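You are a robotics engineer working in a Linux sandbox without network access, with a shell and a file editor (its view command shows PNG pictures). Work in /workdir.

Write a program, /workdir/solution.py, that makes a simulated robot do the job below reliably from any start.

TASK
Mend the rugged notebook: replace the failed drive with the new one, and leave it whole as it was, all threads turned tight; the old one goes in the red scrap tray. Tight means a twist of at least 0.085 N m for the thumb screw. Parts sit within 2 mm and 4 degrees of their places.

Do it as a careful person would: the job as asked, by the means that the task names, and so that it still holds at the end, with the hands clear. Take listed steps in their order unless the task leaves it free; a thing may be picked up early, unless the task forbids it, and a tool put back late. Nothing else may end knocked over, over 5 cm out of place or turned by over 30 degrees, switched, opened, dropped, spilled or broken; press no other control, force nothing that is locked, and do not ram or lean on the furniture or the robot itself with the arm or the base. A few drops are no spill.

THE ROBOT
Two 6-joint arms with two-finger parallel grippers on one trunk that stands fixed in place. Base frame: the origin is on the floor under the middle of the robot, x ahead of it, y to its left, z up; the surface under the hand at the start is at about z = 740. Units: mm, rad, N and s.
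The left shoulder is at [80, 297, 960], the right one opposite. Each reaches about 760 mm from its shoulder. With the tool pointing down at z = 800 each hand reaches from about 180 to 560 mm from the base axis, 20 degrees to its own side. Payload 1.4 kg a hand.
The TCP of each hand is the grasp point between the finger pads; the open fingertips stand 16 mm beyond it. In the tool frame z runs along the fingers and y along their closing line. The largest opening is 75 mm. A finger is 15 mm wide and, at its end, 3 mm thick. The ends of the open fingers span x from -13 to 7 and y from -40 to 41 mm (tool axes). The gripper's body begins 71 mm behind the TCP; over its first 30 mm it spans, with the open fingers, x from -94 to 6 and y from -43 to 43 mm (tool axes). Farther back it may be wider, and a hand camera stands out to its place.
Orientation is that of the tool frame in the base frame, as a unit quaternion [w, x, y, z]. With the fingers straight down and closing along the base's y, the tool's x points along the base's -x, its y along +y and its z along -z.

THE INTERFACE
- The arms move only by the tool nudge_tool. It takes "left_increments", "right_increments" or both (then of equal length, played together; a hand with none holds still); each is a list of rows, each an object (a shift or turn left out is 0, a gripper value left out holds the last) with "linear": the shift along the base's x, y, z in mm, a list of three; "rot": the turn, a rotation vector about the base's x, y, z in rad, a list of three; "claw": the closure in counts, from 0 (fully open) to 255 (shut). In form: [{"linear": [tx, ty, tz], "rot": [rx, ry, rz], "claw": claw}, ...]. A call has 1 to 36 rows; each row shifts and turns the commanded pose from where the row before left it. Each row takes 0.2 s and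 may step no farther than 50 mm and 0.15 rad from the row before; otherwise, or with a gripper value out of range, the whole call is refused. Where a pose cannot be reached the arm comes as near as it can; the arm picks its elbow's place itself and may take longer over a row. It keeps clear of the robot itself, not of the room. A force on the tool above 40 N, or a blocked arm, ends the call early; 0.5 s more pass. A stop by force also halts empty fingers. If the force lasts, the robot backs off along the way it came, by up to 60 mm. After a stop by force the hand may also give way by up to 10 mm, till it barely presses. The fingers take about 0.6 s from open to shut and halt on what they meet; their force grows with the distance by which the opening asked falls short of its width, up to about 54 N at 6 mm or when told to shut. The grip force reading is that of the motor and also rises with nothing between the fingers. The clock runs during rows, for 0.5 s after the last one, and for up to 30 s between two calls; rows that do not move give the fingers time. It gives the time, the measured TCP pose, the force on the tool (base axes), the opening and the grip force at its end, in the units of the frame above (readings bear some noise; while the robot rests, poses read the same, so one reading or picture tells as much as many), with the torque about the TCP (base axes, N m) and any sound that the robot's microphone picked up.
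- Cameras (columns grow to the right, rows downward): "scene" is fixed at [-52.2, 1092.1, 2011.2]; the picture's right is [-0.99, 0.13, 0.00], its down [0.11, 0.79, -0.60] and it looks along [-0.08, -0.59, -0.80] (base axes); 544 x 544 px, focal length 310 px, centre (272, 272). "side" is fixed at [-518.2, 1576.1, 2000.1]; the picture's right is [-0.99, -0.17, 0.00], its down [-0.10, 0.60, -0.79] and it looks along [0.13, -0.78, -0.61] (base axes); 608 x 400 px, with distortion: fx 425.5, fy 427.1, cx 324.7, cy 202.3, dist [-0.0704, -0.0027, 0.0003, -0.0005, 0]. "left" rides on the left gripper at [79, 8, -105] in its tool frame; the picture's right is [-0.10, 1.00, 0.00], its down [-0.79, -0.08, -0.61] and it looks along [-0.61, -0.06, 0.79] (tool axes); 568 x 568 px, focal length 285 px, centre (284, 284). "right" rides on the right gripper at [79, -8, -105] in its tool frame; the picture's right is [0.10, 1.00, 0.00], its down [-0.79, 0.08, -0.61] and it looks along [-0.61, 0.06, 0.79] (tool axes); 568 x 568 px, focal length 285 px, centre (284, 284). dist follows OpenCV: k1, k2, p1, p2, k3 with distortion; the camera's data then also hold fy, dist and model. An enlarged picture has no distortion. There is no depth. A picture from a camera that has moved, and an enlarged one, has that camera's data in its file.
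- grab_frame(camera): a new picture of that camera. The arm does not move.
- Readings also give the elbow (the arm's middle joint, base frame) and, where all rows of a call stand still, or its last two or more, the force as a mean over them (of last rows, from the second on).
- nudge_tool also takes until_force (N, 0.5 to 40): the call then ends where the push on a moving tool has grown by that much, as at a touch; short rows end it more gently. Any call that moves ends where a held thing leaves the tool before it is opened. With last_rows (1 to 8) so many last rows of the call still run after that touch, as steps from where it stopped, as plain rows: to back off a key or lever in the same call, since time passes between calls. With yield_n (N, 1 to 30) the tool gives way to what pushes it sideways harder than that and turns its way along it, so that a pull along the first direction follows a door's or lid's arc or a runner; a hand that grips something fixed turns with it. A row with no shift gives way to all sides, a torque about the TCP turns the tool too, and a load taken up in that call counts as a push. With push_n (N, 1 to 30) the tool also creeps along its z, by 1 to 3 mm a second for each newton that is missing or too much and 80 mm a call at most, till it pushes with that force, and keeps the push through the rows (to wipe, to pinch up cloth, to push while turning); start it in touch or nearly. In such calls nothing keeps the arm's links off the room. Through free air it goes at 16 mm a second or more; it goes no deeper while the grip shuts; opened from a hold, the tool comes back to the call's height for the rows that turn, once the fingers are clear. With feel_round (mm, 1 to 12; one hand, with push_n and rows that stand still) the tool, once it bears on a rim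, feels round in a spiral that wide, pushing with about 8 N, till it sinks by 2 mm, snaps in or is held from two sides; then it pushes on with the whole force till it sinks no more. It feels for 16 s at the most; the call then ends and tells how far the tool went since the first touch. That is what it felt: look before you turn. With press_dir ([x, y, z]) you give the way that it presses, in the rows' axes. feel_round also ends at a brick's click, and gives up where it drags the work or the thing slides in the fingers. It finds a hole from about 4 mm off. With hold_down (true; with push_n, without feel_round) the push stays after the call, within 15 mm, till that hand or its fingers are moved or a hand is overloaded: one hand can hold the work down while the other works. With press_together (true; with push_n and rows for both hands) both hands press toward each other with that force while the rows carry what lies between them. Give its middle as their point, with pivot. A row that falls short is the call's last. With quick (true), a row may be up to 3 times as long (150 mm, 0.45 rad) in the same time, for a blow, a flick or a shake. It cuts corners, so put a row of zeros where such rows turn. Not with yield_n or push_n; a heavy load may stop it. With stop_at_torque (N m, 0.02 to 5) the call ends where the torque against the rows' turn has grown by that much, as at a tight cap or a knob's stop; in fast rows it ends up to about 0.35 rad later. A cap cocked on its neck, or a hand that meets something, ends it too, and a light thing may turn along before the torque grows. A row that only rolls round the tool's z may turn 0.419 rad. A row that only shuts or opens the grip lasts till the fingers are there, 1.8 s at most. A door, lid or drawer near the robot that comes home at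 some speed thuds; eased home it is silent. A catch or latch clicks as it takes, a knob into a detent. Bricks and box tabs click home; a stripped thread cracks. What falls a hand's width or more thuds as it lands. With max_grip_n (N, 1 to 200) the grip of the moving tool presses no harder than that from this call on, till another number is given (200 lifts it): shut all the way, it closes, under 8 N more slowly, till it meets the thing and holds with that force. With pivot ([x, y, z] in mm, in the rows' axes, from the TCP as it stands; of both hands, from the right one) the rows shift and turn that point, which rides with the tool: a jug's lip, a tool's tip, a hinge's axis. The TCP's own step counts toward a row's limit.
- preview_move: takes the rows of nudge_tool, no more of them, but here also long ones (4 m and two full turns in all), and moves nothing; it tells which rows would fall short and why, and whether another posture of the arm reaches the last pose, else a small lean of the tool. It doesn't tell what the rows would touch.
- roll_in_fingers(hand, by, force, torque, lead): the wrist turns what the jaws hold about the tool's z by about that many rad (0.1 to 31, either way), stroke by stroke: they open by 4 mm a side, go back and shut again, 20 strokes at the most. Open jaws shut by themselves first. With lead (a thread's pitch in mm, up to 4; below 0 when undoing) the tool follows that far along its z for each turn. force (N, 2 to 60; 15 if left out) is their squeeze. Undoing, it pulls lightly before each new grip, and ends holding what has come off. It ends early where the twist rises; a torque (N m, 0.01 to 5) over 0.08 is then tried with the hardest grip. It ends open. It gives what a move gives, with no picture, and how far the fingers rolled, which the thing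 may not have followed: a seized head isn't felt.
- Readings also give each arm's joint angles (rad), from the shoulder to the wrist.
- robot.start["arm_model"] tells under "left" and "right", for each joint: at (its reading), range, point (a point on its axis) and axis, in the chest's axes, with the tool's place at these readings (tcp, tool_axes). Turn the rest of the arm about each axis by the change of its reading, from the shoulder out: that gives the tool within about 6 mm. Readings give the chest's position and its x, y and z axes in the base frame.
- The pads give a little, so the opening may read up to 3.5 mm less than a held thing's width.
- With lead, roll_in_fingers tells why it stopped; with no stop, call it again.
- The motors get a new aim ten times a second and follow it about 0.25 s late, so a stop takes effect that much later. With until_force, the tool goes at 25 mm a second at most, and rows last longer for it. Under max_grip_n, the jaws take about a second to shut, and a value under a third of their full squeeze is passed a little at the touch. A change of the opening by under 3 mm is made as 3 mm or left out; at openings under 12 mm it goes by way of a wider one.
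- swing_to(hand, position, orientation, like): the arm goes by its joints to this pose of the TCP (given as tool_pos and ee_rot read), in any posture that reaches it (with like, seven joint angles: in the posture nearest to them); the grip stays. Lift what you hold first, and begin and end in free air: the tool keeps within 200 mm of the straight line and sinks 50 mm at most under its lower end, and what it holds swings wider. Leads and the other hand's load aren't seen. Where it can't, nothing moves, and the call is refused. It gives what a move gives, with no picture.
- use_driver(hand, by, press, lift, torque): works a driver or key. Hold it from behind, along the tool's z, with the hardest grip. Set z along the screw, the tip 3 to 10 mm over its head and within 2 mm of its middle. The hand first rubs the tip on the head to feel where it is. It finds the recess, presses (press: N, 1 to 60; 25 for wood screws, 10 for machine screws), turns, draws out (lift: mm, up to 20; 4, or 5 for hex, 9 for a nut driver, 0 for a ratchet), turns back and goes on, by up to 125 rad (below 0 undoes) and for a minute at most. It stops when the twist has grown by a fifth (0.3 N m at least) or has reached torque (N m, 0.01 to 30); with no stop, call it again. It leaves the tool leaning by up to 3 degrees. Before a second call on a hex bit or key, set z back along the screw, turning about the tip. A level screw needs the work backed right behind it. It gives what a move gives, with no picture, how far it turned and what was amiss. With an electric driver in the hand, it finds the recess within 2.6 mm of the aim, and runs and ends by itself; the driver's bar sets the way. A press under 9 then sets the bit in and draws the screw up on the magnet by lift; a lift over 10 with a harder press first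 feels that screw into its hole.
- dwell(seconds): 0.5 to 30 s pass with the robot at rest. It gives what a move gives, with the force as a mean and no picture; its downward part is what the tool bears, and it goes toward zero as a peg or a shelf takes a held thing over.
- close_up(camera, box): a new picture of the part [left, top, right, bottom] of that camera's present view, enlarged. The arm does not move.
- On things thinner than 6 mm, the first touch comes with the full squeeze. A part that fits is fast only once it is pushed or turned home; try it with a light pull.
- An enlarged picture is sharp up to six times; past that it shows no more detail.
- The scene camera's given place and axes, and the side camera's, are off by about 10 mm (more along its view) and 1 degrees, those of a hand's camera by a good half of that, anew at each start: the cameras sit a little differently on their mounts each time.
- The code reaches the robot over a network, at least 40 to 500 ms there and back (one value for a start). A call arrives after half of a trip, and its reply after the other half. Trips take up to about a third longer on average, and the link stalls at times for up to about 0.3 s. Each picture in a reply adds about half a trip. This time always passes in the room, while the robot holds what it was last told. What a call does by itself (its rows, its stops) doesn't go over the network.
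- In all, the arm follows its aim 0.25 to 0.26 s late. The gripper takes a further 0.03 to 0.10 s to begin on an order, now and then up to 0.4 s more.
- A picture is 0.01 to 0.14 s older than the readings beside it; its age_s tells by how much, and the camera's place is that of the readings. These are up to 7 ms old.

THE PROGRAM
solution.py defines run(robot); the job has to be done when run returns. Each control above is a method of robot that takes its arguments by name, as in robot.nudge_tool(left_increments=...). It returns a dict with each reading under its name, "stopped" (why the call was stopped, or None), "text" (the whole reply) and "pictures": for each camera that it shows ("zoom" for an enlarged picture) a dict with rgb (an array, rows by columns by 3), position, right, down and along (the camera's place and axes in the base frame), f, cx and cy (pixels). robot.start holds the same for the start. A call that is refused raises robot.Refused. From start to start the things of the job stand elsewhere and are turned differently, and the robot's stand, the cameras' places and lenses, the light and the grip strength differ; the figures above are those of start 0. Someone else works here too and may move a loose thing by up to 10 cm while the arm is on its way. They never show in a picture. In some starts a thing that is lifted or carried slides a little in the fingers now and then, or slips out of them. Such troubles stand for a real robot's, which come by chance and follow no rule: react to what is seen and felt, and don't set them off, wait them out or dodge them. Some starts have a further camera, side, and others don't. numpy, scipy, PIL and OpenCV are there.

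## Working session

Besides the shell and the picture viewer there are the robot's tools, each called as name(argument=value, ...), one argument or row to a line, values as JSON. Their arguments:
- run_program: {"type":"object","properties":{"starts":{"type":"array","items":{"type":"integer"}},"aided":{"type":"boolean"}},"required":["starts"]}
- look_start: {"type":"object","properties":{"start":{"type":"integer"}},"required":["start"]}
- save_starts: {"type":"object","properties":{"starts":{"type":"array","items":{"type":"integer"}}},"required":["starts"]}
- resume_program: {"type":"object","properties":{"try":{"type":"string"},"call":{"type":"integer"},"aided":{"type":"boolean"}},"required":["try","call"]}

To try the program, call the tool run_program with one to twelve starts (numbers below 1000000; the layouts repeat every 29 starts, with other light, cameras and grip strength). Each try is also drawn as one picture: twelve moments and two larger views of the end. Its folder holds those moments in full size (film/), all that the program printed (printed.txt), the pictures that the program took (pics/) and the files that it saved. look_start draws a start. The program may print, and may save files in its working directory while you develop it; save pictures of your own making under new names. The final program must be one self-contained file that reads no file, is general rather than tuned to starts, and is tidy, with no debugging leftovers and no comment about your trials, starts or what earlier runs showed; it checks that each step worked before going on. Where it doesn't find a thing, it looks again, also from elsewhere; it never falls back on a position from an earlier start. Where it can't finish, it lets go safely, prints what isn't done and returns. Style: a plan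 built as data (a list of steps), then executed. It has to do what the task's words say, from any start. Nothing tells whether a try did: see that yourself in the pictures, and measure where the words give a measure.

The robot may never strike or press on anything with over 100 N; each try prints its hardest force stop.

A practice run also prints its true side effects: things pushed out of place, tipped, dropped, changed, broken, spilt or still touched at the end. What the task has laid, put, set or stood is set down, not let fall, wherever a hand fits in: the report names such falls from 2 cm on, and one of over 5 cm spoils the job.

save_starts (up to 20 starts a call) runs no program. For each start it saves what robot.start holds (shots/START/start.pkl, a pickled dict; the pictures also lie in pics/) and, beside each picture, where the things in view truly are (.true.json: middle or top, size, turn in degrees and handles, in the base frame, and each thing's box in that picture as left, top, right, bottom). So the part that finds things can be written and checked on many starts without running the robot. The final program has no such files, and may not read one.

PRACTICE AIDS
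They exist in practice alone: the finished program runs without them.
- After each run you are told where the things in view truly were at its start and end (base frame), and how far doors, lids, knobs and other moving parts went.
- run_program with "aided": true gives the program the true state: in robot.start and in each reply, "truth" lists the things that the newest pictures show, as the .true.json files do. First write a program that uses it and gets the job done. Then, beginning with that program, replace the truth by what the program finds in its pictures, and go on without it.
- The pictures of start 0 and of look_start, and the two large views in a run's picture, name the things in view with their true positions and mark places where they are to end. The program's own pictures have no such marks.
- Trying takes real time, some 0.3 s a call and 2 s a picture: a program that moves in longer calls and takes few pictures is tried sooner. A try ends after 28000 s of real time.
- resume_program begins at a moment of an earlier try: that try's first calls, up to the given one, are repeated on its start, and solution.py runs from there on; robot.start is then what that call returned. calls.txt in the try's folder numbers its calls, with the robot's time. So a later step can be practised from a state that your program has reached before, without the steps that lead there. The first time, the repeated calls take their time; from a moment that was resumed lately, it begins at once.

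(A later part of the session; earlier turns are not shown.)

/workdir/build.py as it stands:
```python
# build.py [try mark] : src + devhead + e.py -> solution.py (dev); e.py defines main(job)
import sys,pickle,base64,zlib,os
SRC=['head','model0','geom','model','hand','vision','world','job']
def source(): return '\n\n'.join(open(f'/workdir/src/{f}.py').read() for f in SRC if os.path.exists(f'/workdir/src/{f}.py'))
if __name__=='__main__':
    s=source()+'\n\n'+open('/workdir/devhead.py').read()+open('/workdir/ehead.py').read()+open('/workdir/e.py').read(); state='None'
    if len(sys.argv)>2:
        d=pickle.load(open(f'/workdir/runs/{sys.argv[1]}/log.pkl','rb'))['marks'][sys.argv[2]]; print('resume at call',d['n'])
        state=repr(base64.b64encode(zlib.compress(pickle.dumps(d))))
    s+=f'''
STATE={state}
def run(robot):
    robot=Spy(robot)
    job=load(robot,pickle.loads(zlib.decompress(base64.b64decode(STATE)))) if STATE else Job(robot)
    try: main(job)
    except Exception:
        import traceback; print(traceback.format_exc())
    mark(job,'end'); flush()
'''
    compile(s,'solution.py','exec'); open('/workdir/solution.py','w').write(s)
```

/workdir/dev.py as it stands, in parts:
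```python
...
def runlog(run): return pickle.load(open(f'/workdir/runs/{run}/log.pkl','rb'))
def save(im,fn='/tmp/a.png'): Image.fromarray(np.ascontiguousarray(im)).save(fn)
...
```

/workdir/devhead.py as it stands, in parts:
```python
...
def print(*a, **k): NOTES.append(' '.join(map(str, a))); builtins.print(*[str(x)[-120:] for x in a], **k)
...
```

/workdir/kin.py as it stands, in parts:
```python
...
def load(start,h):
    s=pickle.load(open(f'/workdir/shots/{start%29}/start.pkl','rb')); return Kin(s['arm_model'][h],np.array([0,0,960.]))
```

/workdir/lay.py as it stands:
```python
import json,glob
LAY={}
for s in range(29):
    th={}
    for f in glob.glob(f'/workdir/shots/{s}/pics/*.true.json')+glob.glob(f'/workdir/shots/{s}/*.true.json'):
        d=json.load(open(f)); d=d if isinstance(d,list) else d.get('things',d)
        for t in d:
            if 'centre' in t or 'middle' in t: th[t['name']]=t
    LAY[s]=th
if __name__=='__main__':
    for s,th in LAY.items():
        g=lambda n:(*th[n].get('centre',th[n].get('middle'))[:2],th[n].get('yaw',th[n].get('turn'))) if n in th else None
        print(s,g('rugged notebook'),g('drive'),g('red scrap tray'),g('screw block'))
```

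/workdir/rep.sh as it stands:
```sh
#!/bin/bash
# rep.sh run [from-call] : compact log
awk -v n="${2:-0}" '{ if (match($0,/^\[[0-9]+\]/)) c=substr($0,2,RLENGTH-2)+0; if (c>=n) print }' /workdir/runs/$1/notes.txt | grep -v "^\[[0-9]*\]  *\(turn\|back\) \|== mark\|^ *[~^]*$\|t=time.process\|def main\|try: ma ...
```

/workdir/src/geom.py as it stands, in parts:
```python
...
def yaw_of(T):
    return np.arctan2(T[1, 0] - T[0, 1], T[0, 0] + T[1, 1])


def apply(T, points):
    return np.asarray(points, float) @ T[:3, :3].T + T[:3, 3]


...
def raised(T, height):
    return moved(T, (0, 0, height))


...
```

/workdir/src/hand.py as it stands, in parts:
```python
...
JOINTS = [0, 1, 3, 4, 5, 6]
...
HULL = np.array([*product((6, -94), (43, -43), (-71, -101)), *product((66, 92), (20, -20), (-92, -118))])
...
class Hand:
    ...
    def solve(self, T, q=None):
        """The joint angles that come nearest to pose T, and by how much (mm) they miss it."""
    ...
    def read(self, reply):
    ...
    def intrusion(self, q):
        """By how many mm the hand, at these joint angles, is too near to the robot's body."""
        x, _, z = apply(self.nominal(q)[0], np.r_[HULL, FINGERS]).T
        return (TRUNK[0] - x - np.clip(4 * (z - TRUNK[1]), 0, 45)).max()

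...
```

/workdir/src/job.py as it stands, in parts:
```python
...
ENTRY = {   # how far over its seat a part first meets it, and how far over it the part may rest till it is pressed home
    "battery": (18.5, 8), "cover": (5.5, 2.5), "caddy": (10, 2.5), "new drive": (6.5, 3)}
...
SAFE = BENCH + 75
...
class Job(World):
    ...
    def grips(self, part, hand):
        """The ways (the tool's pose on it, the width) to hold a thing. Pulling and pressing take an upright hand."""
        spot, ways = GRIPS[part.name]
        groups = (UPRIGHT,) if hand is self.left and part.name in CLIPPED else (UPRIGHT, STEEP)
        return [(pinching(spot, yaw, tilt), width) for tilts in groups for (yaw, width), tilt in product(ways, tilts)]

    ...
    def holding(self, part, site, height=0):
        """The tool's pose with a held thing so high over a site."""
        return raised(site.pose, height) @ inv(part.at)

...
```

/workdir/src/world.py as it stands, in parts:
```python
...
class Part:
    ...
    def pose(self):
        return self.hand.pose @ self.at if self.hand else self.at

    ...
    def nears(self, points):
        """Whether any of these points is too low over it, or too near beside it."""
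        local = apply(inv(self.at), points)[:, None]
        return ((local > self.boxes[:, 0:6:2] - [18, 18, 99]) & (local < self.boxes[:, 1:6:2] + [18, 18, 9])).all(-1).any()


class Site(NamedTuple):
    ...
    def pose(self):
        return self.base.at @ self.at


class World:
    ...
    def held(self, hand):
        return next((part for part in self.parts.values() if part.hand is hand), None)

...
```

```bash
cd /workdir && cat shortrep.py; ls runs | tail -30; export OMP_NUM_THREADS=1; cat > srows.py <<'EOF'
exec(open("/workdir/dev.py").read())
for d in sorted(glob.glob(f'/workdir/runs/{sys.argv[1]}_*')):
    run=os.path.basename(d)
    try: L=runlog(run)
    except Exception as e: print(run,e); continue
    for n,k,kw,r in L['log']:
        if k=='nudge_tool' and 'short by' in r['text']:
            h='left' if 'left_increments' in kw else 'right'; rows=kw[h+'_increments']
            ls=[l for l in r['text'].split('\n') if 'short' in l]
            print(run,n,h[0],len(rows),'claw' in rows[0] and rows[0]['claw'],np.array(r[h+'_joint angles'])[JOINTS],' | '.join(ls)[:260])
EOF
python srows.py 044 | head -60
```

```text
exec(open("/workdir/dev.py").read())
for run in sys.argv[1:]:
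    L=runlog(run); aim=None; big=[]
    for n,k,kw,r in L['log']:
        if n in L['views']: aim=L['views'][n][1]['hands'][0]['aim']
        if k!='nudge_tool' or 'left_increments' not in kw: continue
        w,x,y,z=r['left_ee_rot']; T=pose(r['left_tool_pos'],Rotation.from_quat([x,y,z,w]).as_rotvec())
        msg=[v for a,v in r.items() if 'out of reach' in a]
        if aim is not None:
            g=gap(aim,last)
            if msg or norm(g[3:])>0.045: big.append(f"{n} lag {norm(g[:3]):.0f}/{norm(g[3:]):.3f} {'Q' if kw.get('quick') else '-'} {'claw' if 'claw' in kw['left_increments'][0] else ''} j3 {r['left_joint angles'][3]:.2f} turned {norm(gap(T,last)[3:]):.2f} {re.sub('the arm.*by|of.*','',msg[0])[:60] if msg else ''}")
            for row in kw['left_increments']: aim=moved(aim,np.r_[row.get('linear',[0,0,0]),row.get('rot',[0,0,0])])
        last=T
        if msg or r['stopped']: aim=None
    print(run,len(big)); print('\n'.join([b for b in big if 'row' in b or ' Q ' in b][:14]))
038_start0
038_start13
038_start5
038_start9
039_start0
039_start11
039_start20
039_start4
040_start1
040_start13
040_start20
040_start4
041_start0
041_start13
041_start20
041_start4
042_start13
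042_start20
043_start0
043_start20
043_start4
043_start8
044_start30
044_start32
044_start36
044_start38
044_start40
044_start42
044_start46
044_start50
044_start30 686 l 10 166 [ 0.1   0.78  1.44  0.69  1.49 -0.27] left hand out of reach, approached as far as the arm can: row 1 (row 1: the arm can't take that pose from this posture; short by 0.0 mm and 0.052 rad)
044_start30 710 l 10 166 [ 0.1   0.77  1.45  0.68  1.49 -0.26] left hand out of reach, approached as far as the arm can: row 1 (row 1: the arm can't take that pose from this posture; short by 0.0 mm and 0.052 rad)
044_start30 715 l 20 255 [ 0.12  0.84  1.32  1.07  1.35 -2.02] left hand out of reach, approached as far as the arm can: row 17 (row 17: joint 6 at its end (1 is at the shoulder); short by 1.0 mm and 0.07 rad)
044_start30 721 l 14 False [ 0.13  0.81  1.29  1.15  1.34 -2.05] left hand out of reach, approached as far as the arm can: row 8 (row 8: joint 6 at its end (1 is at the shoulder); short by 2.0 mm and 0.07 rad)
044_start30 725 l 10 False [ 0.84  1.27  0.34  1.32  1.54 -0.  ] left hand out of reach, approached as far as the arm can: row 1 (row 1: the arm can't take that pose from this posture; short by 6.0 mm and 0.0 rad)
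044_start32 215 l 9 166 [0.44 0.92 1.2  0.52 1.66 0.24] left hand out of reach, approached as far as the arm can: row 1 (row 1: the arm can't take that pose from this posture; short by 0.0 mm and 0.052 rad)
044_start32 220 l 21 255 [0.52 1.36 0.31 1.45 2.01 1.83] left hand out of reach, approached as far as the arm can: row 14 (row 14: joint 4 at its end (1 is at the shoulder); short by 2.0 mm and 0.105 rad)
044_start32 222 l 4 False [0.52 1.32 0.4  1.44 1.99 2.04] left hand out of reach, approached as far as the arm can: row 2 (row 2: joint 4, 6 at its end (1 is at the shoulder); short by 3.0 mm and 0.07 rad)
044_start32 224 l 6 False [0.52 1.3  0.42 1.43 1.99 2.05] left hand out of reach, approached as far as the arm can: row 1 (row 1: joint 4, 6 at its end (1 is at the shoulder); short by 4.0 mm and 0.087 rad)
044_start32 778 l 10 166 [ 0.09  0.93  1.15  0.78  1.49 -0.26] left hand out of reach, approached as far as the arm can: row 1 (row 1: the arm can't take that pose from this posture; short by 0.0 mm and 0.052 rad)
044_start32 783 l 20 255 [ 0.11  1.01  1.    1.22  1.35 -2.04] left hand out of reach, approached as far as the arm can: row 17 (row 17: joint 6 at its end (1 is at the shoulder); short by 1.0 mm and 0.052 rad)
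044_start32 785 l 10 False [ 0.11  1.01  1.    1.22  1.35 -2.04] left hand out of reach, approached as far as the arm can: row 1 (row 1: joint 6 at its end (1 is at the shoulder); short by 2.0 mm and 0.14 rad)
044_start32 803 l 10 166 [ 0.09  0.94  1.13  0.79  1.49 -0.25] left hand out of reach, approached as far as the arm can: row 1 (row 1: the arm can't take that pose from this posture; short by 0.0 mm and 0.052 rad)
044_start32 808 l 20 255 [ 0.12  1.02  0.98  1.2   1.33 -2.04] left hand out of reach, approached as far as the arm can: row 18 (row 18: joint 6 at its end (1 is at the shoulder); short by 1.0 mm and 0.14 rad)
044_start32 810 l 11 False [ 0.12  1.02  0.98  1.2   1.33 -2.05] left hand out of reach, approached as far as the arm can: row 1 (row 1: joint 6 at its end (1 is at the shoulder); short by 1.0 mm and 0.122 rad)
044_start32 829 l 11 166 [ 0.09  0.96  1.09  0.84  1.42 -0.55] left hand out of reach, approached as far as the arm can: row 1 (row 1: the arm can't take that pose from this posture; short by 0.0 mm and 0.052 rad)
044_start32 830 l 36 False [ 0.11  1.03  0.96  1.21  1.33 -2.05] left hand out of reach, approached as far as the arm can: row 12 (row 12: joint 6 at its end (1 is at the shoulder); short by 1.0 mm and 0.14 rad)
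044_start32 833 l 36 False [ 0.14  1.01  1.    1.18  1.37 -2.05] left hand out of reach, approached as far as the arm can: row 12 (row 12: joint 6 at its end (1 is at the shoulder); short by 3.0 mm and 0.087 rad)
044_start32 836 l 23 255 [ 0.13  1.01  1.    1.17  1.39 -2.02] left hand out of reach, approached as far as the arm can: row 16 (row 16: joint 6 at its end (1 is at the shoulder); short by 11.0 mm and 0.122 rad)
044_start32 856 l 10 166 [ 0.09  0.94  1.13  0.79  1.49 -0.26] left hand out of reach, approached as far as the arm can: row 1 (row 1: the arm can't take that pose from this posture; short by 0.0 mm and 0.052 rad)
044_start32 861 l 20 255 [ 0.12  1.01  1.    1.2   1.36 -2.04] left hand out of reach, approached as far as the arm can: row 18 (row 18: joint 6 at its end (1 is at the shoulder); short by 1.0 mm and 0.14 rad)
044_start32 863 l 11 False [ 0.12  1.01  1.    1.2   1.36 -2.04] left hand out of reach, approached as far as the arm can: row 1 (row 1: joint 6 at its end (1 is at the shoulder); short by 1.0 mm and 0.122 rad)
044_start32 884 l 12 166 [ 0.09  0.97  1.08  0.89  1.37 -0.84] left hand out of reach, approached as far as the arm can: row 1 (row 1: the arm can't take that pose from this posture; short by 0.0 mm and 0.052 rad)
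044_start32 885 l 36 False [ 0.11  1.02  0.99  1.19  1.33 -2.05] left hand out of reach, approached as far as the arm can: row 9 (row 9: joint 6 at its end (1 is at the shoulder); short by 1.0 mm and 0.052 rad)
044_start32 891 l 14 False [ 0.13  1.03  0.95  1.24  1.34 -2.05] left hand out of reach, approached as far as the arm can: row 7 (row 7: joint 6 at its end (1 is at the shoulder); short by 2.0 mm and 0.14 rad)
044_start32 893 l 25 0 [ 0.13  1.03  0.92  1.27  1.34 -2.05] left hand out of reach, approached as far as the arm can: row 3 (row 3: joint 6 at its end (1 is at the shoulder); short by 7.0 mm and 0.14 rad)
044_start32 989 l 9 166 [ 0.39  0.85  1.36  0.33  1.4  -0.2 ] left hand out of reach, approached as far as the arm can: row 1 (row 1: the arm can't take that pose from this posture; short by 0.0 mm and 0.07 rad)
044_start32 990 l 36 False [ 0.3   1.36  0.32  1.41  0.96 -1.7 ] left hand out of reach, approached as far as the arm can: row 10 (row 10: joint 4 at its end (1 is at the shoulder); short by 2.0 mm and 0.087 rad)
044_start32 992 l 36 False [ 0.29  1.34  0.36  1.44  0.98 -1.74] left hand out of reach, approached as far as the arm can: row 5 (row 5: the arm can't take that pose from this posture; short by 2.0 mm and 0.122 rad)
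044_start32 1001 l 17 255 [ 0.3   1.39  0.28  1.34  0.97 -1.62] left hand out of reach, approached as far as the arm can: row 15 (row 15: joint 4 at its end (1 is at the shoulder); short by 2.0 mm and 0.087 rad)
044_start32 1003 l 6 False [ 0.3   1.39  0.28  1.34  0.97 -1.63] left hand out of reach, approached as far as the arm can: row 1 (row 1: joint 4 at its end (1 is at the shoulder); short by 6.0 mm and 0.122 rad)
044_start32 1025 l 10 166 [ 0.37  0.87  1.31  0.41  1.27 -0.43] left hand out of reach, approached as far as the arm can: row 1 (row 1: the arm can't take that pose from this posture; short by 0.0 mm and 0.07 rad)
044_start32 1026 l 36 False [ 0.3   1.35  0.34  1.4   0.96 -1.73] left hand out of reach, approached as far as the arm can: row 9 (row 9: joint 4 at its end (1 is at the shoulder); short by 1.0 mm and 0.122 rad)
044_start32 1028 l 36 False [ 0.28  1.36  0.33  1.45  0.97 -1.83] left hand out of reach, approached as far as the arm can: row 8 (row 8: joint 4 at its end (1 is at the shoulder); short by 2.0 mm and 0.14 rad)
044_start32 1031 l 18 255 [ 0.29  1.38  0.31  1.39  0.93 -1.76] left hand out of reach, approached as far as the arm can: row 12 (row 12: joint 4 at its end (1 is at the shoulder); short by 2.0 mm and 0.105 rad)
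044_start32 1037 l 7 False [ 0.26  1.31  0.44  1.45  0.97 -2.04] left hand out of reach, approached as far as the arm can: row 6 (row 6: joint 4, 6 at its end (1 is at the shoulder); short by 3.0 mm and 0.07 rad)
044_start32 1039 l 9 False [ 0.26  1.31  0.43  1.45  0.97 -2.05] left hand out of reach, approached as far as the arm can: row 1 (row 1: joint 4, 6 at its end (1 is at the shoulder); short by 2.0 mm and 0.122 rad)
044_start32 1054 l 9 166 [ 0.39  0.85  1.37  0.33  1.4  -0.2 ] left hand out of reach, approached as far as the arm can: row 1 (row 1: the arm can't take that pose from this posture; short by 0.0 mm and 0.07 rad)
044_start32 1055 l 36 False [ 0.29  1.35  0.35  1.41  0.96 -1.69] left hand out of reach, approached as far as the arm can: row 10 (row 10: the arm can't take that pose from this posture; short by 2.0 mm and 0.122 rad)
044_start32 1057 l 36 False [ 0.28  1.36  0.32  1.45  0.98 -1.76] left hand out of reach, approached as far as the arm can: row 5 (row 5: joint 4 at its end (1 is at the shoulder); short by 2.0 mm and 0.087 rad)
044_start32 1060 l 16 255 [ 0.3   1.38  0.29  1.42  0.98 -1.59] left hand out of reach, approached as far as the arm can: row 15 (row 15: joint 4 at its end (1 is at the shoulder); short by 2.0 mm and 0.087 rad)
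044_start40 176 l 14 166 [0.38 1.29 0.43 1.35 1.93 1.57] left hand out of reach, approached as far as the arm can: row 3 (row 3: the arm can't take that pose from this posture; short by 11.0 mm and 0.262 rad)
044_start40 194 l 10 166 [0.36 0.85 1.32 0.49 1.7  0.31] left hand out of reach, approached as far as the arm can: row 1 (row 1: the arm can't take that pose from this posture; short by 0.0 mm and 0.052 rad)
044_start40 195 l 36 False [0.43 1.29 0.44 1.46 2.   2.01] left hand out of reach, approached as far as the arm can: row 12 (row 12: joint 4 at its end (1 is at the shoulder); short by 2.0 mm and 0.105 rad)
044_start40 197 l 36 False [0.43 1.25 0.52 1.46 1.97 2.04] left hand out of reach, approached as far as the arm can: row 8 (row 8: joint 4, 6 at its end (1 is at the shoulder); short by 3.0 mm and 0.14 rad)
044_start40 200 l 14 255 [0.43 1.28 0.48 1.46 2.01 1.97] left hand out of reach, approached as far as the arm can: row 10 (row 10: joint 4 at its end (1 is at the shoulder); short by 3.0 mm and 0.244 rad)
044_start40 202 l 3 False [0.43 1.28 0.47 1.46 2.   2.03] left hand out of reach, approached as far as the arm can: row 1 (row 1: joint 4, 6 at its end (1 is at the shoulder); short by 3.0 mm and 0.07 rad)
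044_start40 204 l 5 False [0.43 1.28 0.47 1.46 1.98 2.03] left hand out of reach, approached as far as the arm can: row 1 (row 1: joint 4, 6 at its end (1 is at the shoulder); short by 8.0 mm and 0.052 rad)
044_start40 209 l 8 0 [0.41 1.22 0.57 1.46 1.93 2.04] left hand out of reach, approached as far as the arm can: row 4 (row 4: joint 4, 6 at its end (1 is at the shoulder); short by 11.0 mm and 0.0 rad)
044_start40 214 l 8 0 [0.41 1.12 0.63 1.47 1.93 2.03] left hand out of reach, approached as far as the arm can: row 4 (row 4: joint 4, 6 at its end (1 is at the shoulder); short by 11.0 mm and 0.0 rad)
044_start46 425 l 8 166 [0.37 0.89 1.32 0.25 1.79 0.21] left hand out of reach, approached as far as the arm can: row 1 (row 1: the arm can't take that pose from this posture; short by 0.0 mm and 0.07 rad)
044_start46 426 l 36 False [0.48 1.35 0.36 1.26 2.29 1.41] left hand out of reach, approached as far as the arm can: row 9 (row 9: the arm can't take that pose from this posture; short by 2.0 mm and 0.122 rad)
044_start46 428 l 36 False [0.49 1.36 0.35 1.3  2.29 1.48] left hand out of reach, approached as far as the arm can: row 3 (row 3: the arm can't take that pose from this posture; short by 2.0 mm and 0.14 rad)
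044_start46 431 l 11 255 [0.45 1.38 0.32 1.18 2.34 1.39] left hand out of reach, approached as far as the arm can: row 8 (row 8: the arm can't take that pose from this posture; short by 3.0 mm and 0.122 rad)
044_start46 434 l 5 False [ 0.21  1.38  0.29  1.12  1.13 -0.99] left hand out of reach, approached as far as the arm can: row 1 (row 1: the arm can't take that pose from this posture; short by 5.0 mm and 0.017 rad)
044_start46 491 l 8 166 [0.37 0.89 1.33 0.25 1.78 0.2 ] left hand out of reach, approached as far as the arm can: row 1 (row 1: the arm can't take that pose from this posture; short by 0.0 mm and 0.052 rad)
044_start46 492 l 36 False [0.48 1.36 0.35 1.28 2.28 1.41] left hand out of reach, approached as far as the arm can: row 9 (row 9: the arm can't take that pose from this posture; short by 2.0 mm and 0.122 rad)
044_start46 494 l 36 False [0.47 1.36 0.34 1.29 2.29 1.45] left hand out of reach, approached as far as the arm can: row 3 (row 3: the arm can't take that pose from this posture; short by 2.0 mm and 0.14 rad)
044_start46 497 l 18 255 [0.45 1.38 0.33 1.18 2.32 1.36] left hand out of reach, approached as far as the arm can: row 13 (row 13: the arm can't take that pose from this posture; short by 2.0 mm and 0.105 rad)
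044_start46 502 l 11 166 [0.44 1.14 0.81 0.81 2.2  1.04] left hand out of reach, approached as far as the arm can: row 1 (row 1: the arm can't take that pose from this posture; short by 0.0 mm and 0.07 rad)
```

```bash
cd /workdir && export OMP_NUM_THREADS=1; ./rep.sh 044_start38 0 200 | tail -32; cat > c38.py <<'EOF'
exec(open("/workdir/dev.py").read())
L=runlog('044_start38'); print(list(L['marks']))
k=[m for m in L['marks'] if 'trouble' in m][-5]
job=load(None,L['marks'][k]); h=job.left; part=job.held(h); print(part.name,h.links,h.pose[:3,3])
T=job.holding(part,part.goal,ENTRY[part.name][0]+25)
low=apply(part.at,part.corners)
ends=[raised(end, max(SAFE - apply(end, low)[:, 2].min(), 0)) for end in (h.pose, T)]
for e in ends+[T]: print(e[:3,3],h.solve(e))
for dz in range(-40,120,20): print(dz,h.solve(raised(h.pose,dz)))
for n,k,kw,r in runlog('044_start32')['log']:
    if n in (214,215,777,778,988,989): print(n,r['left_opening'],r['time_s'],r['left_joint angles'],r['right_tool_pos'])
EOF
python c38.py
```

```text
[435]   shut 4.30 [-0.04 -0.91 -0.16 -0.23  0.12 -0.08]
[436] look nb:0.79 old drive:0.86 new drive:1.00
[439] look nb:0.68 old drive:0.99 new drive:0.74 tray:0.91 block:0.82 left screw:1.00 right screw:1.00 inner screw:0.81
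[441] look nb:0.65 old drive:0.89 new drive:0.93 tray:0.86 block:0.88 left screw:0.73 right screw:0.77 inner screw:0.71
[442]   put [-0.05 -0.32 -0.21 -0.15 -0.13 -0.01] [1.15 0.04 1.92]
[447] look nb:0.82 old drive:1.00 new drive:0.84 tray:0.96 block:0.83 left screw:1.00 right screw:1.00 inner screw:1.00
[447] #### done 13 put the failed drive in the tray cpu 22.99 time 1155.90 [(steel caddy, [358, 455, 754], -90, 0), (cover, [432, 441, 746], 0, 0), (drive, [347, -133, 750], -144, 0), (battery, [426, 
[447] route new drive left 5.20 0.25 notebook [ 26. -60.  21.] 0.00
[450] look new drive:1.00 block:0.34 inner screw:0.94
[450]   without new drive:1.00 inner screw:0.94
[452] look new drive:1.00 block:0.35
[452]   without new drive:1.00
[453]   align 0.67 [ 0.24  0.24 -2.31  0.17 -0.05  0.13]
[454]   at grip [-0.59  1.24 -0.    0.3   0.16 -0.07] [ 0.65 -0.88  3.23]
[456]   shut 4.10 [-0.13  0.52  0.97  0.17  0.07 -0.07]
[457] look new drive:1.00 block:0.36
[457]   without new drive:1.00
the left hand doesnt reach that far
the left hand doesnt reach that far
the left hand doesnt reach that far
the left hand doesnt reach that far
the left hand doesnt reach that far
[466] #### FAILED 14 fit the new drive cpu 4.01 time 1195.20 [(steel caddy, [358, 455, 754], -90, 0), (cover, [432, 441, 746], 0, 0), (drive, [347, -133, 750], -144, 0), (battery, [426, 330, 754], 0, 
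Traceback (most recent call last):
  File "solution.py", line 1593, in run
  File "solution.py", line 1587, in main
    steps(job,0); step(job,fin,finish,Job.finish)
  File "solution.py", line 1585, in steps
    for k,(text,action,*args) in list(enumerate(PLAN))[first:stop]: step(job,k,text,action,*args)
  File "solution.py", line 1583, in step
    assert ok
AssertionError
['0', '1', '2', '3', '4', '5', '6', '7', '8', '9', '10', '11', '12', '13', 'trouble458', 'trouble460', 'trouble462', 'trouble464', 'trouble466', '14', 'end']
new drive [ 0.98  1.24  0.57  1.36  1.33 -1.5 ] [ 340.73 -134.15  798.93]
[ 340.73 -134.15  844.78] (array([ 0.98,  1.19,  0.48,  1.51,  1.32, -1.52]), np.float64(8.829235631222641))
[508.13  49.82 844.17] (array([ 0.49,  1.12,  0.63,  1.29,  1.35, -1.04]), np.float64(0.005966774419885102))
[508.13  49.82 821.37] (array([ 0.49,  1.12,  0.73,  1.2 ,  1.35, -1.04]), np.float64(0.0008299447217734793))
-40 (array([ 0.98,  1.27,  0.67,  1.23,  1.33, -1.5 ]), np.float64(0.0034093821204113487))
-20 (array([ 0.98,  1.25,  0.63,  1.29,  1.33, -1.5 ]), np.float64(0.000105560175822882))
0 (array([ 0.98,  1.24,  0.57,  1.36,  1.33, -1.5 ]), np.float64(0.0005167116183971318))
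20 (array([ 0.98,  1.24,  0.48,  1.44,  1.33, -1.5 ]), np.float64(0.3303386018549453))
40 (array([ 0.98,  1.2 ,  0.48,  1.51,  1.32, -1.52]), np.float64(10.445611276003735))
60 (array([ 0.98,  1.16,  0.48,  1.51,  1.33, -1.51]), np.float64(7.10697762838506))
80 (array([ 0.98,  1.13,  0.48,  1.51,  1.33, -1.49]), np.float64(11.020740505612705))
100 (array([ 0.98,  1.1 ,  0.48,  1.51,  1.33, -1.48]), np.float64(17.68000159871165))
214 12.6 496.1 [0.44, 0.918, 0.0, 1.203, 0.522, 1.662, 0.246] [316.7, -422.0, 980.0]
215 26.5 497.7 [0.438, 0.916, 0.0, 1.203, 0.522, 1.662, 0.244] [316.7, -422.0, 980.0]
777 12.2 1997.6 [0.091, 0.934, 0.0, 1.148, 0.775, 1.489, -0.255] [318.5, -424.1, 978.7]
778 26.2 1999.2 [0.089, 0.932, 0.0, 1.148, 0.775, 1.491, -0.255] [318.5, -424.1, 978.7]
988 12.2 2657.0 [0.387, 0.85, 0.0, 1.363, 0.333, 1.401, -0.197] [318.0, -424.3, 978.5]
989 26.2 2658.8 [0.389, 0.848, 0.0, 1.363, 0.332, 1.401, -0.197] [318.0, -424.3, 978.5]
```

```bash
cd /workdir && export OMP_NUM_THREADS=1; ./rep.sh 044_start42 0 200 | tail -22; cat > d42.py <<'EOF'
exec(open("/workdir/dev.py").read())
L=runlog('044_start42'); print(list(L['marks']))
k=[m for m in L['marks'] if 'trouble' in m][-5]
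job=load(None,L['marks'][k]); part=job.parts['new drive']; print(part.at[:3,3],yaw_of(part.at),[(p.name,p.at[:3,3]) for p in job.parts.values() if p.at is not None])
for h in job.hands:
  for grip,width in job.grips(part,h):
    T=part.at@grip; q,miss=h.solve(T); q2,miss2=h.solve(raised(T,65),q)
    near=[p.name for p in job.parts.values() if (p.base or p is job.bench) and p.nears(apply(T,HULL))]
    if miss<20: print(h.name,width,f'{np.arccos(-grip[2,2]):.2f}',q,f'{miss:.1f} intr {h.intrusion(q):.1f} | {miss2:.1f} {h.intrusion(q2):.1f}',near)
EOF
python d42.py; python lay.py | head -40
```

```text
[415]   without old drive:0.78 new drive:1.00 tray:0.79 block:0.68 right screw:0.67 inner screw:0.85
[415] #### done 13 put the failed drive in the tray cpu 8.64 time 1169.20 [(steel caddy, [400, 568, 754], -90, 0), (cover, [326, 555, 746], 0, 0), (drive, [237, -125, 750], 110, 0), (battery, [332, 44
[422] sites 197
I find no way for the new drive
[430] sites 197
I find no way for the new drive
[438] sites 203
I find no way for the new drive
[446] sites 196
I find no way for the new drive
[454] sites 197
I find no way for the new drive
[454] #### FAILED 14 fit the new drive cpu 6.70 time 1235.80 [(cover, [326, 555, 746], 0, 0), (drive, [237, -125, 750], 110, 0), (battery, [332, 441, 754], 0, 0), (S, [359, -90, 756], -158, 0), (S, [3
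Traceback (most recent call last):
  File "solution.py", line 1593, in run
  File "solution.py", line 1587, in main
    steps(job,0); step(job,fin,finish,Job.finish)
  File "solution.py", line 1585, in steps
    for k,(text,action,*args) in list(enumerate(PLAN))[first:stop]: step(job,k,text,action,*args)
  File "solution.py", line 1583, in step
    assert ok
AssertionError
['0', '1', '2', '3', '4', '5', '6', '7', '8', '9', '10', '11', '12', '13', 'trouble422', 'trouble430', 'trouble438', 'trouble446', 'trouble454', '14', 'end']
[ 236.48 -122.97  739.94] -2.7784437398604385 [('bench', array([  0.,   0., 740.])), ('notebook', array([380.9 , 219.52, 740.13])), ('cover', array([318.63, 558.96, 739.97])), ('battery', array([326.37, 434.88, 740.  ])), ('caddy', array([393.19, 559.29, 743.73])), ('old drive', array([471.22, -60.23, 743.86])), ('new drive', array([ 236.48, -122.97,  739.94])), ('tray', array([473.09, -61.4 , 739.95])), ('block', array([358.93, -46.17, 740.01])), ('left screw', array([358.3 ,  -5.68, 756.11])), ('right screw', array([359.74, -46.67, 756.07])), ('inner screw', array([358.58, -85.77, 756.09]))]
left 5.2 0.25 [ 1.2   0.86  1.45  0.57  1.57 -0.03] 0.0 intr 16.0 | 0.0 3.0 []
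left 5.2 0.35 [ 1.2   0.78  1.61  0.38  1.56 -0.03] 0.0 intr 19.7 | 0.0 3.6 []
left 5.2 0.45 [ 1.2   0.71  1.76  0.2   1.56 -0.03] 0.0 intr 22.8 | 0.0 4.0 []
left 5.2 0.00 [ 1.2   1.16  0.88  1.09  1.57 -0.03] 0.0 intr 3.6 | 0.0 0.5 []
left 22 0.25 [ 1.2   0.91  1.33  0.88  1.33 -1.6 ] 0.0 intr 40.8 | 0.0 -4.6 []
left 22 0.35 [ 1.16  0.92  1.32  0.9   1.23 -1.64] 0.0 intr 9.7 | 0.0 -14.6 []
left 22 0.45 [ 1.12  0.94  1.29  0.93  1.14 -1.69] 0.0 intr 2.2 | 0.0 -25.2 []
left 22 0.00 [ 1.3   0.93  1.33  0.86  1.58 -1.5 ] 0.0 intr 62.7 | 0.0 18.0 []
left 22 0.25 [1.19 0.91 1.33 0.86 1.82 1.53] 0.0 intr 76.2 | 0.0 31.2 []
left 22 0.35 [1.23 0.91 1.33 0.88 1.92 1.57] 0.0 intr 85.5 | 0.0 40.5 []
left 22 0.45 [1.27 0.92 1.32 0.9  2.01 1.62] 0.0 intr 93.5 | 0.0 48.6 []
left 22 0.00 [1.1  0.94 1.31 0.87 1.57 1.44] 0.0 intr 48.4 | 0.0 3.5 []
right 5.2 0.25 [0.76 0.33 2.38 0.56 1.78 1.93] 0.0 intr 13.4 | 0.0 -1.6 []
right 5.2 0.35 [0.83 0.37 2.33 0.64 1.86 2.01] 0.0 intr 16.9 | 0.0 -1.5 []
right 5.2 0.45 [0.86 0.41 2.28 0.7  1.93 2.03] 8.0 intr 18.5 | 7.9 -4.7 []
right 5.2 0.00 [0.59 0.29 2.48 0.39 1.55 1.75] 0.0 intr 3.8 | 0.0 -2.2 []
right 22 0.25 [0.76 0.26 2.5  0.17 1.65 0.34] 0.0 intr 63.7 | 0.0 18.4 []
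right 22 0.35 [0.79 0.21 2.59 0.04 1.7  0.36] 0.0 intr 73.0 | 0.0 27.7 []
right 22 0.45 [ 0.83  0.16  2.69 -0.1   1.76  0.37] 0.0 intr 80.9 | 0.0 35.7 []
right 22 0.00 [0.7  0.44 2.24 0.48 1.56 0.29] 0.0 intr 36.5 | 0.0 -8.9 []
right 5.2 0.55 [0.88 0.45 2.24 0.75 1.99 2.03] 18.7 intr 19.7 | 18.5 -9.1 []
right 22 0.55 [ 0.87  0.14  2.78 -0.25  1.82  0.39] 0.0 intr 87.6 | 0.0 75.2 []
right 22 0.65 [ 0.91  0.14  2.87 -0.42  1.88  0.4 ] 0.0 intr 92.8 | 0.0 78.3 []
right 22 0.72 [ 0.95  0.16  2.93 -0.55  1.94  0.41] 0.0 intr 95.5 | 0.0 95.4 []
right 22 0.80 [ 0.99  0.22  2.99 -0.73  2.    0.42] 0.0 intr 97.8 | 0.0 97.6 []
right 22 0.87 [ 1.03  0.29  3.02 -0.9   2.06  0.42] 1.7 intr 98.6 | 0.0 98.7 []
0 (535.0, 215.0, -90.0) (396.0, -91.0, -44.0) (639.0, -67.0, -78.0) (510.0, -50.0, -90.0)
1 (435.0, 165.0, -90.0) (290.0, -130.0, -110.0) (548.0, -148.0, -107.0) (410.0, -100.0, -90.0)
2 (485.0, 115.0, -90.0) (334.0, -162.0, -56.0) (559.0, -190.0, -90.0) (460.0, -150.0, -90.0)
3 (485.0, 165.0, -90.0) (346.0, -85.0, -114.0) (561.0, -163.0, -86.0) (460.0, -100.0, -90.0)
4 (535.0, 215.0, -90.0) (376.0, -40.0, 77.0) None (510.0, -50.0, -90.0)
5 (435.0, 165.0, -90.0) (295.0, -132.0, 125.0) (585.0, -131.0, -91.0) (410.0, -100.0, -90.0)
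6 (435.0, 165.0, -90.0) (299.0, -145.0, 43.0) (515.0, -141.0, -90.0) (410.0, -100.0, -90.0)
7 (435.0, 165.0, -90.0) (293.0, -140.0, -137.0) (523.0, -141.0, -91.0) (410.0, -100.0, -90.0)
8 (435.0, 165.0, -90.0) (288.0, -136.0, -50.0) (505.0, -156.0, -87.0) (410.0, -100.0, -90.0)
9 (485.0, 115.0, -90.0) (347.0, -133.0, -144.0) (563.0, -167.0, -93.0) (460.0, -150.0, -90.0)
10 (435.0, 165.0, -90.0) (294.0, -178.0, 24.0) (564.0, -108.0, -93.0) (410.0, -100.0, -90.0)
11 (485.0, 215.0, -90.0) (354.0, -87.0, 37.0) (578.0, -58.0, -100.0) (460.0, -50.0, -90.0)
12 None (347.0, -211.0, -155.0) (567.0, -201.0, -76.0) (460.0, -150.0, -90.0)
13 (385.0, 215.0, -90.0) (237.0, -125.0, 110.0) (474.0, -65.0, -86.0) (360.0, -50.0, -90.0)
14 (435.0, 165.0, -90.0) (293.0, -130.0, 171.0) (568.0, -120.0, -101.0) (410.0, -100.0, -90.0)
15 (485.0, 215.0, -90.0) (348.0, -54.0, -130.0) (577.0, -106.0, -86.0) (460.0, -50.0, -90.0)
16 (485.0, 115.0, -90.0) (377.0, -146.0, -95.0) (599.0, -180.0, -88.0) (460.0, -150.0, -90.0)
17 (535.0, 215.0, -90.0) (395.0, -127.0, -45.0) None (510.0, -50.0, -90.0)
18 (435.0, 165.0, -90.0) (301.0, -136.0, 11.0) (516.0, -148.0, -93.0) (410.0, -100.0, -90.0)
19 (485.0, 115.0, -90.0) (329.0, -221.0, 6.0) (560.0, -173.0, -89.0) (460.0, -150.0, -90.0)
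20 (485.0, 115.0, -90.0) (352.0, -198.0, 106.0) None (460.0, -150.0, -90.0)
21 (485.0, 115.0, -90.0) (326.0, -132.0, 58.0) None (460.0, -150.0, -90.0)
22 (435.0, 165.0, -90.0) (302.0, -78.0, -25.0) (560.0, -120.0, -93.0) (410.0, -100.0, -90.0)
23 (435.0, 165.0, -90.0) (306.0, -73.0, 133.0) (567.0, -141.0, -89.0) (410.0, -100.0, -90.0)
24 (485.0, 115.0, -90.0) (364.0, -168.0, 123.0) (565.0, -175.0, -96.0) (460.0, -150.0, -90.0)
25 (485.0, 115.0, -90.0) (360.0, -158.0, -99.0) (565.0, -200.0, -98.0) (460.0, -150.0, -90.0)
26 (435.0, 165.0, -90.0) (326.0, -104.0, -100.0) (546.0, -146.0, -84.0) (410.0, -100.0, -90.0)
27 (435.0, 165.0, -90.0) (297.0, -69.0, 143.0) (509.0, -157.0, -84.0) (410.0, -100.0, -90.0)
28 None (352.0, -206.0, 27.0) (561.0, -150.0, -97.0) (460.0, -150.0, -90.0)
```

```bash
cd /workdir; ls *.py | tr '\n' ' '; grep -l -i "trunk\|near the robot\|own body" *.py runs/*/printed.txt runs/*/notes.txt 2>/dev/null | head -20
```

```text
an.py an2.py ba.py build.py c38.py crop.py d42.py dev.py devhead.py dips.py e.py ehead.py erep.py estat.py exp_head.py fp.py fr.py jq.py jump.py jump2.py jump3.py jump4.py kfit.py kfit2.py kfit3.py kin.py kseq.py lagrep.py lagview.py lay.py low.py m1.py meas.py mont.py offl.py orth.py plantest.py plot.py scr.py setrep.py setrep2.py sh2.py shares.py shortrep.py show.py solution.py srows.py sub.py summ.py tl.py tpl.py zoom.py solution.py
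```

look_start(
  start=42,
)

```text
time_s: 0.0
left_tool_pos: [361.1, 251.4, 971.2]
left_ee_rot: [0.002, 0.001, 1.0, 0.003]
left_contact_force: [0.7, 0.9, -0.2]
left_torque: [-0.01, 0.01, -0.03]
left_opening: 75.0
left_grasp_force: 0.0
left_joint angles: [0.145, 0.291, 0.0, 1.525, 1.323, 1.58, 0.143]
left_elbow: [155.1, 285.9, 1212.9]
right_tool_pos: [264.6, -69.5, 1001.6]
right_ee_rot: [0.002, -0.002, 1.0, -0.002]
right_contact_force: [0.2, -0.7, 0.2]
right_torque: [0.04, 0.0, -0.02]
right_opening: 75.0
right_grasp_force: 0.0
right_joint angles: [0.75, 0.262, 0.0, 1.442, 1.438, 1.574, 0.747]
right_elbow: [124.9, -240.1, 1215.0]
chest position: [0.0, 0.0, 960.0]
chest axes: [[1.0, 0.0004, 0.0], [-0.0004, 1.0, 0.0], [0.0, 0.0, 1.0]]
pictures: runs/045_start42/pics/000_scene.png, runs/045_start42/pics/000_right.png, runs/045_start42/pics/000_left.png, runs/045_start42/pics/000_side.png
```

```bash
cd /workdir && python -c "
from PIL import Image
a=Image.open('runs/045_start42/pics/000_scene.png').convert('RGB'); b=Image.open('runs/045_start42/pics/000_right.png').convert('RGB')
a=a.crop((100,150,370,420)).resize((700,700),Image.BICUBIC); b=b.resize((700,700),Image.BICUBIC)
c=Image.new('RGB',(1400,700)); c.paste(a,(0,0)); c.paste(b,(700,0)); c.save('/tmp/a.png')"
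```

```text
(no output)
```

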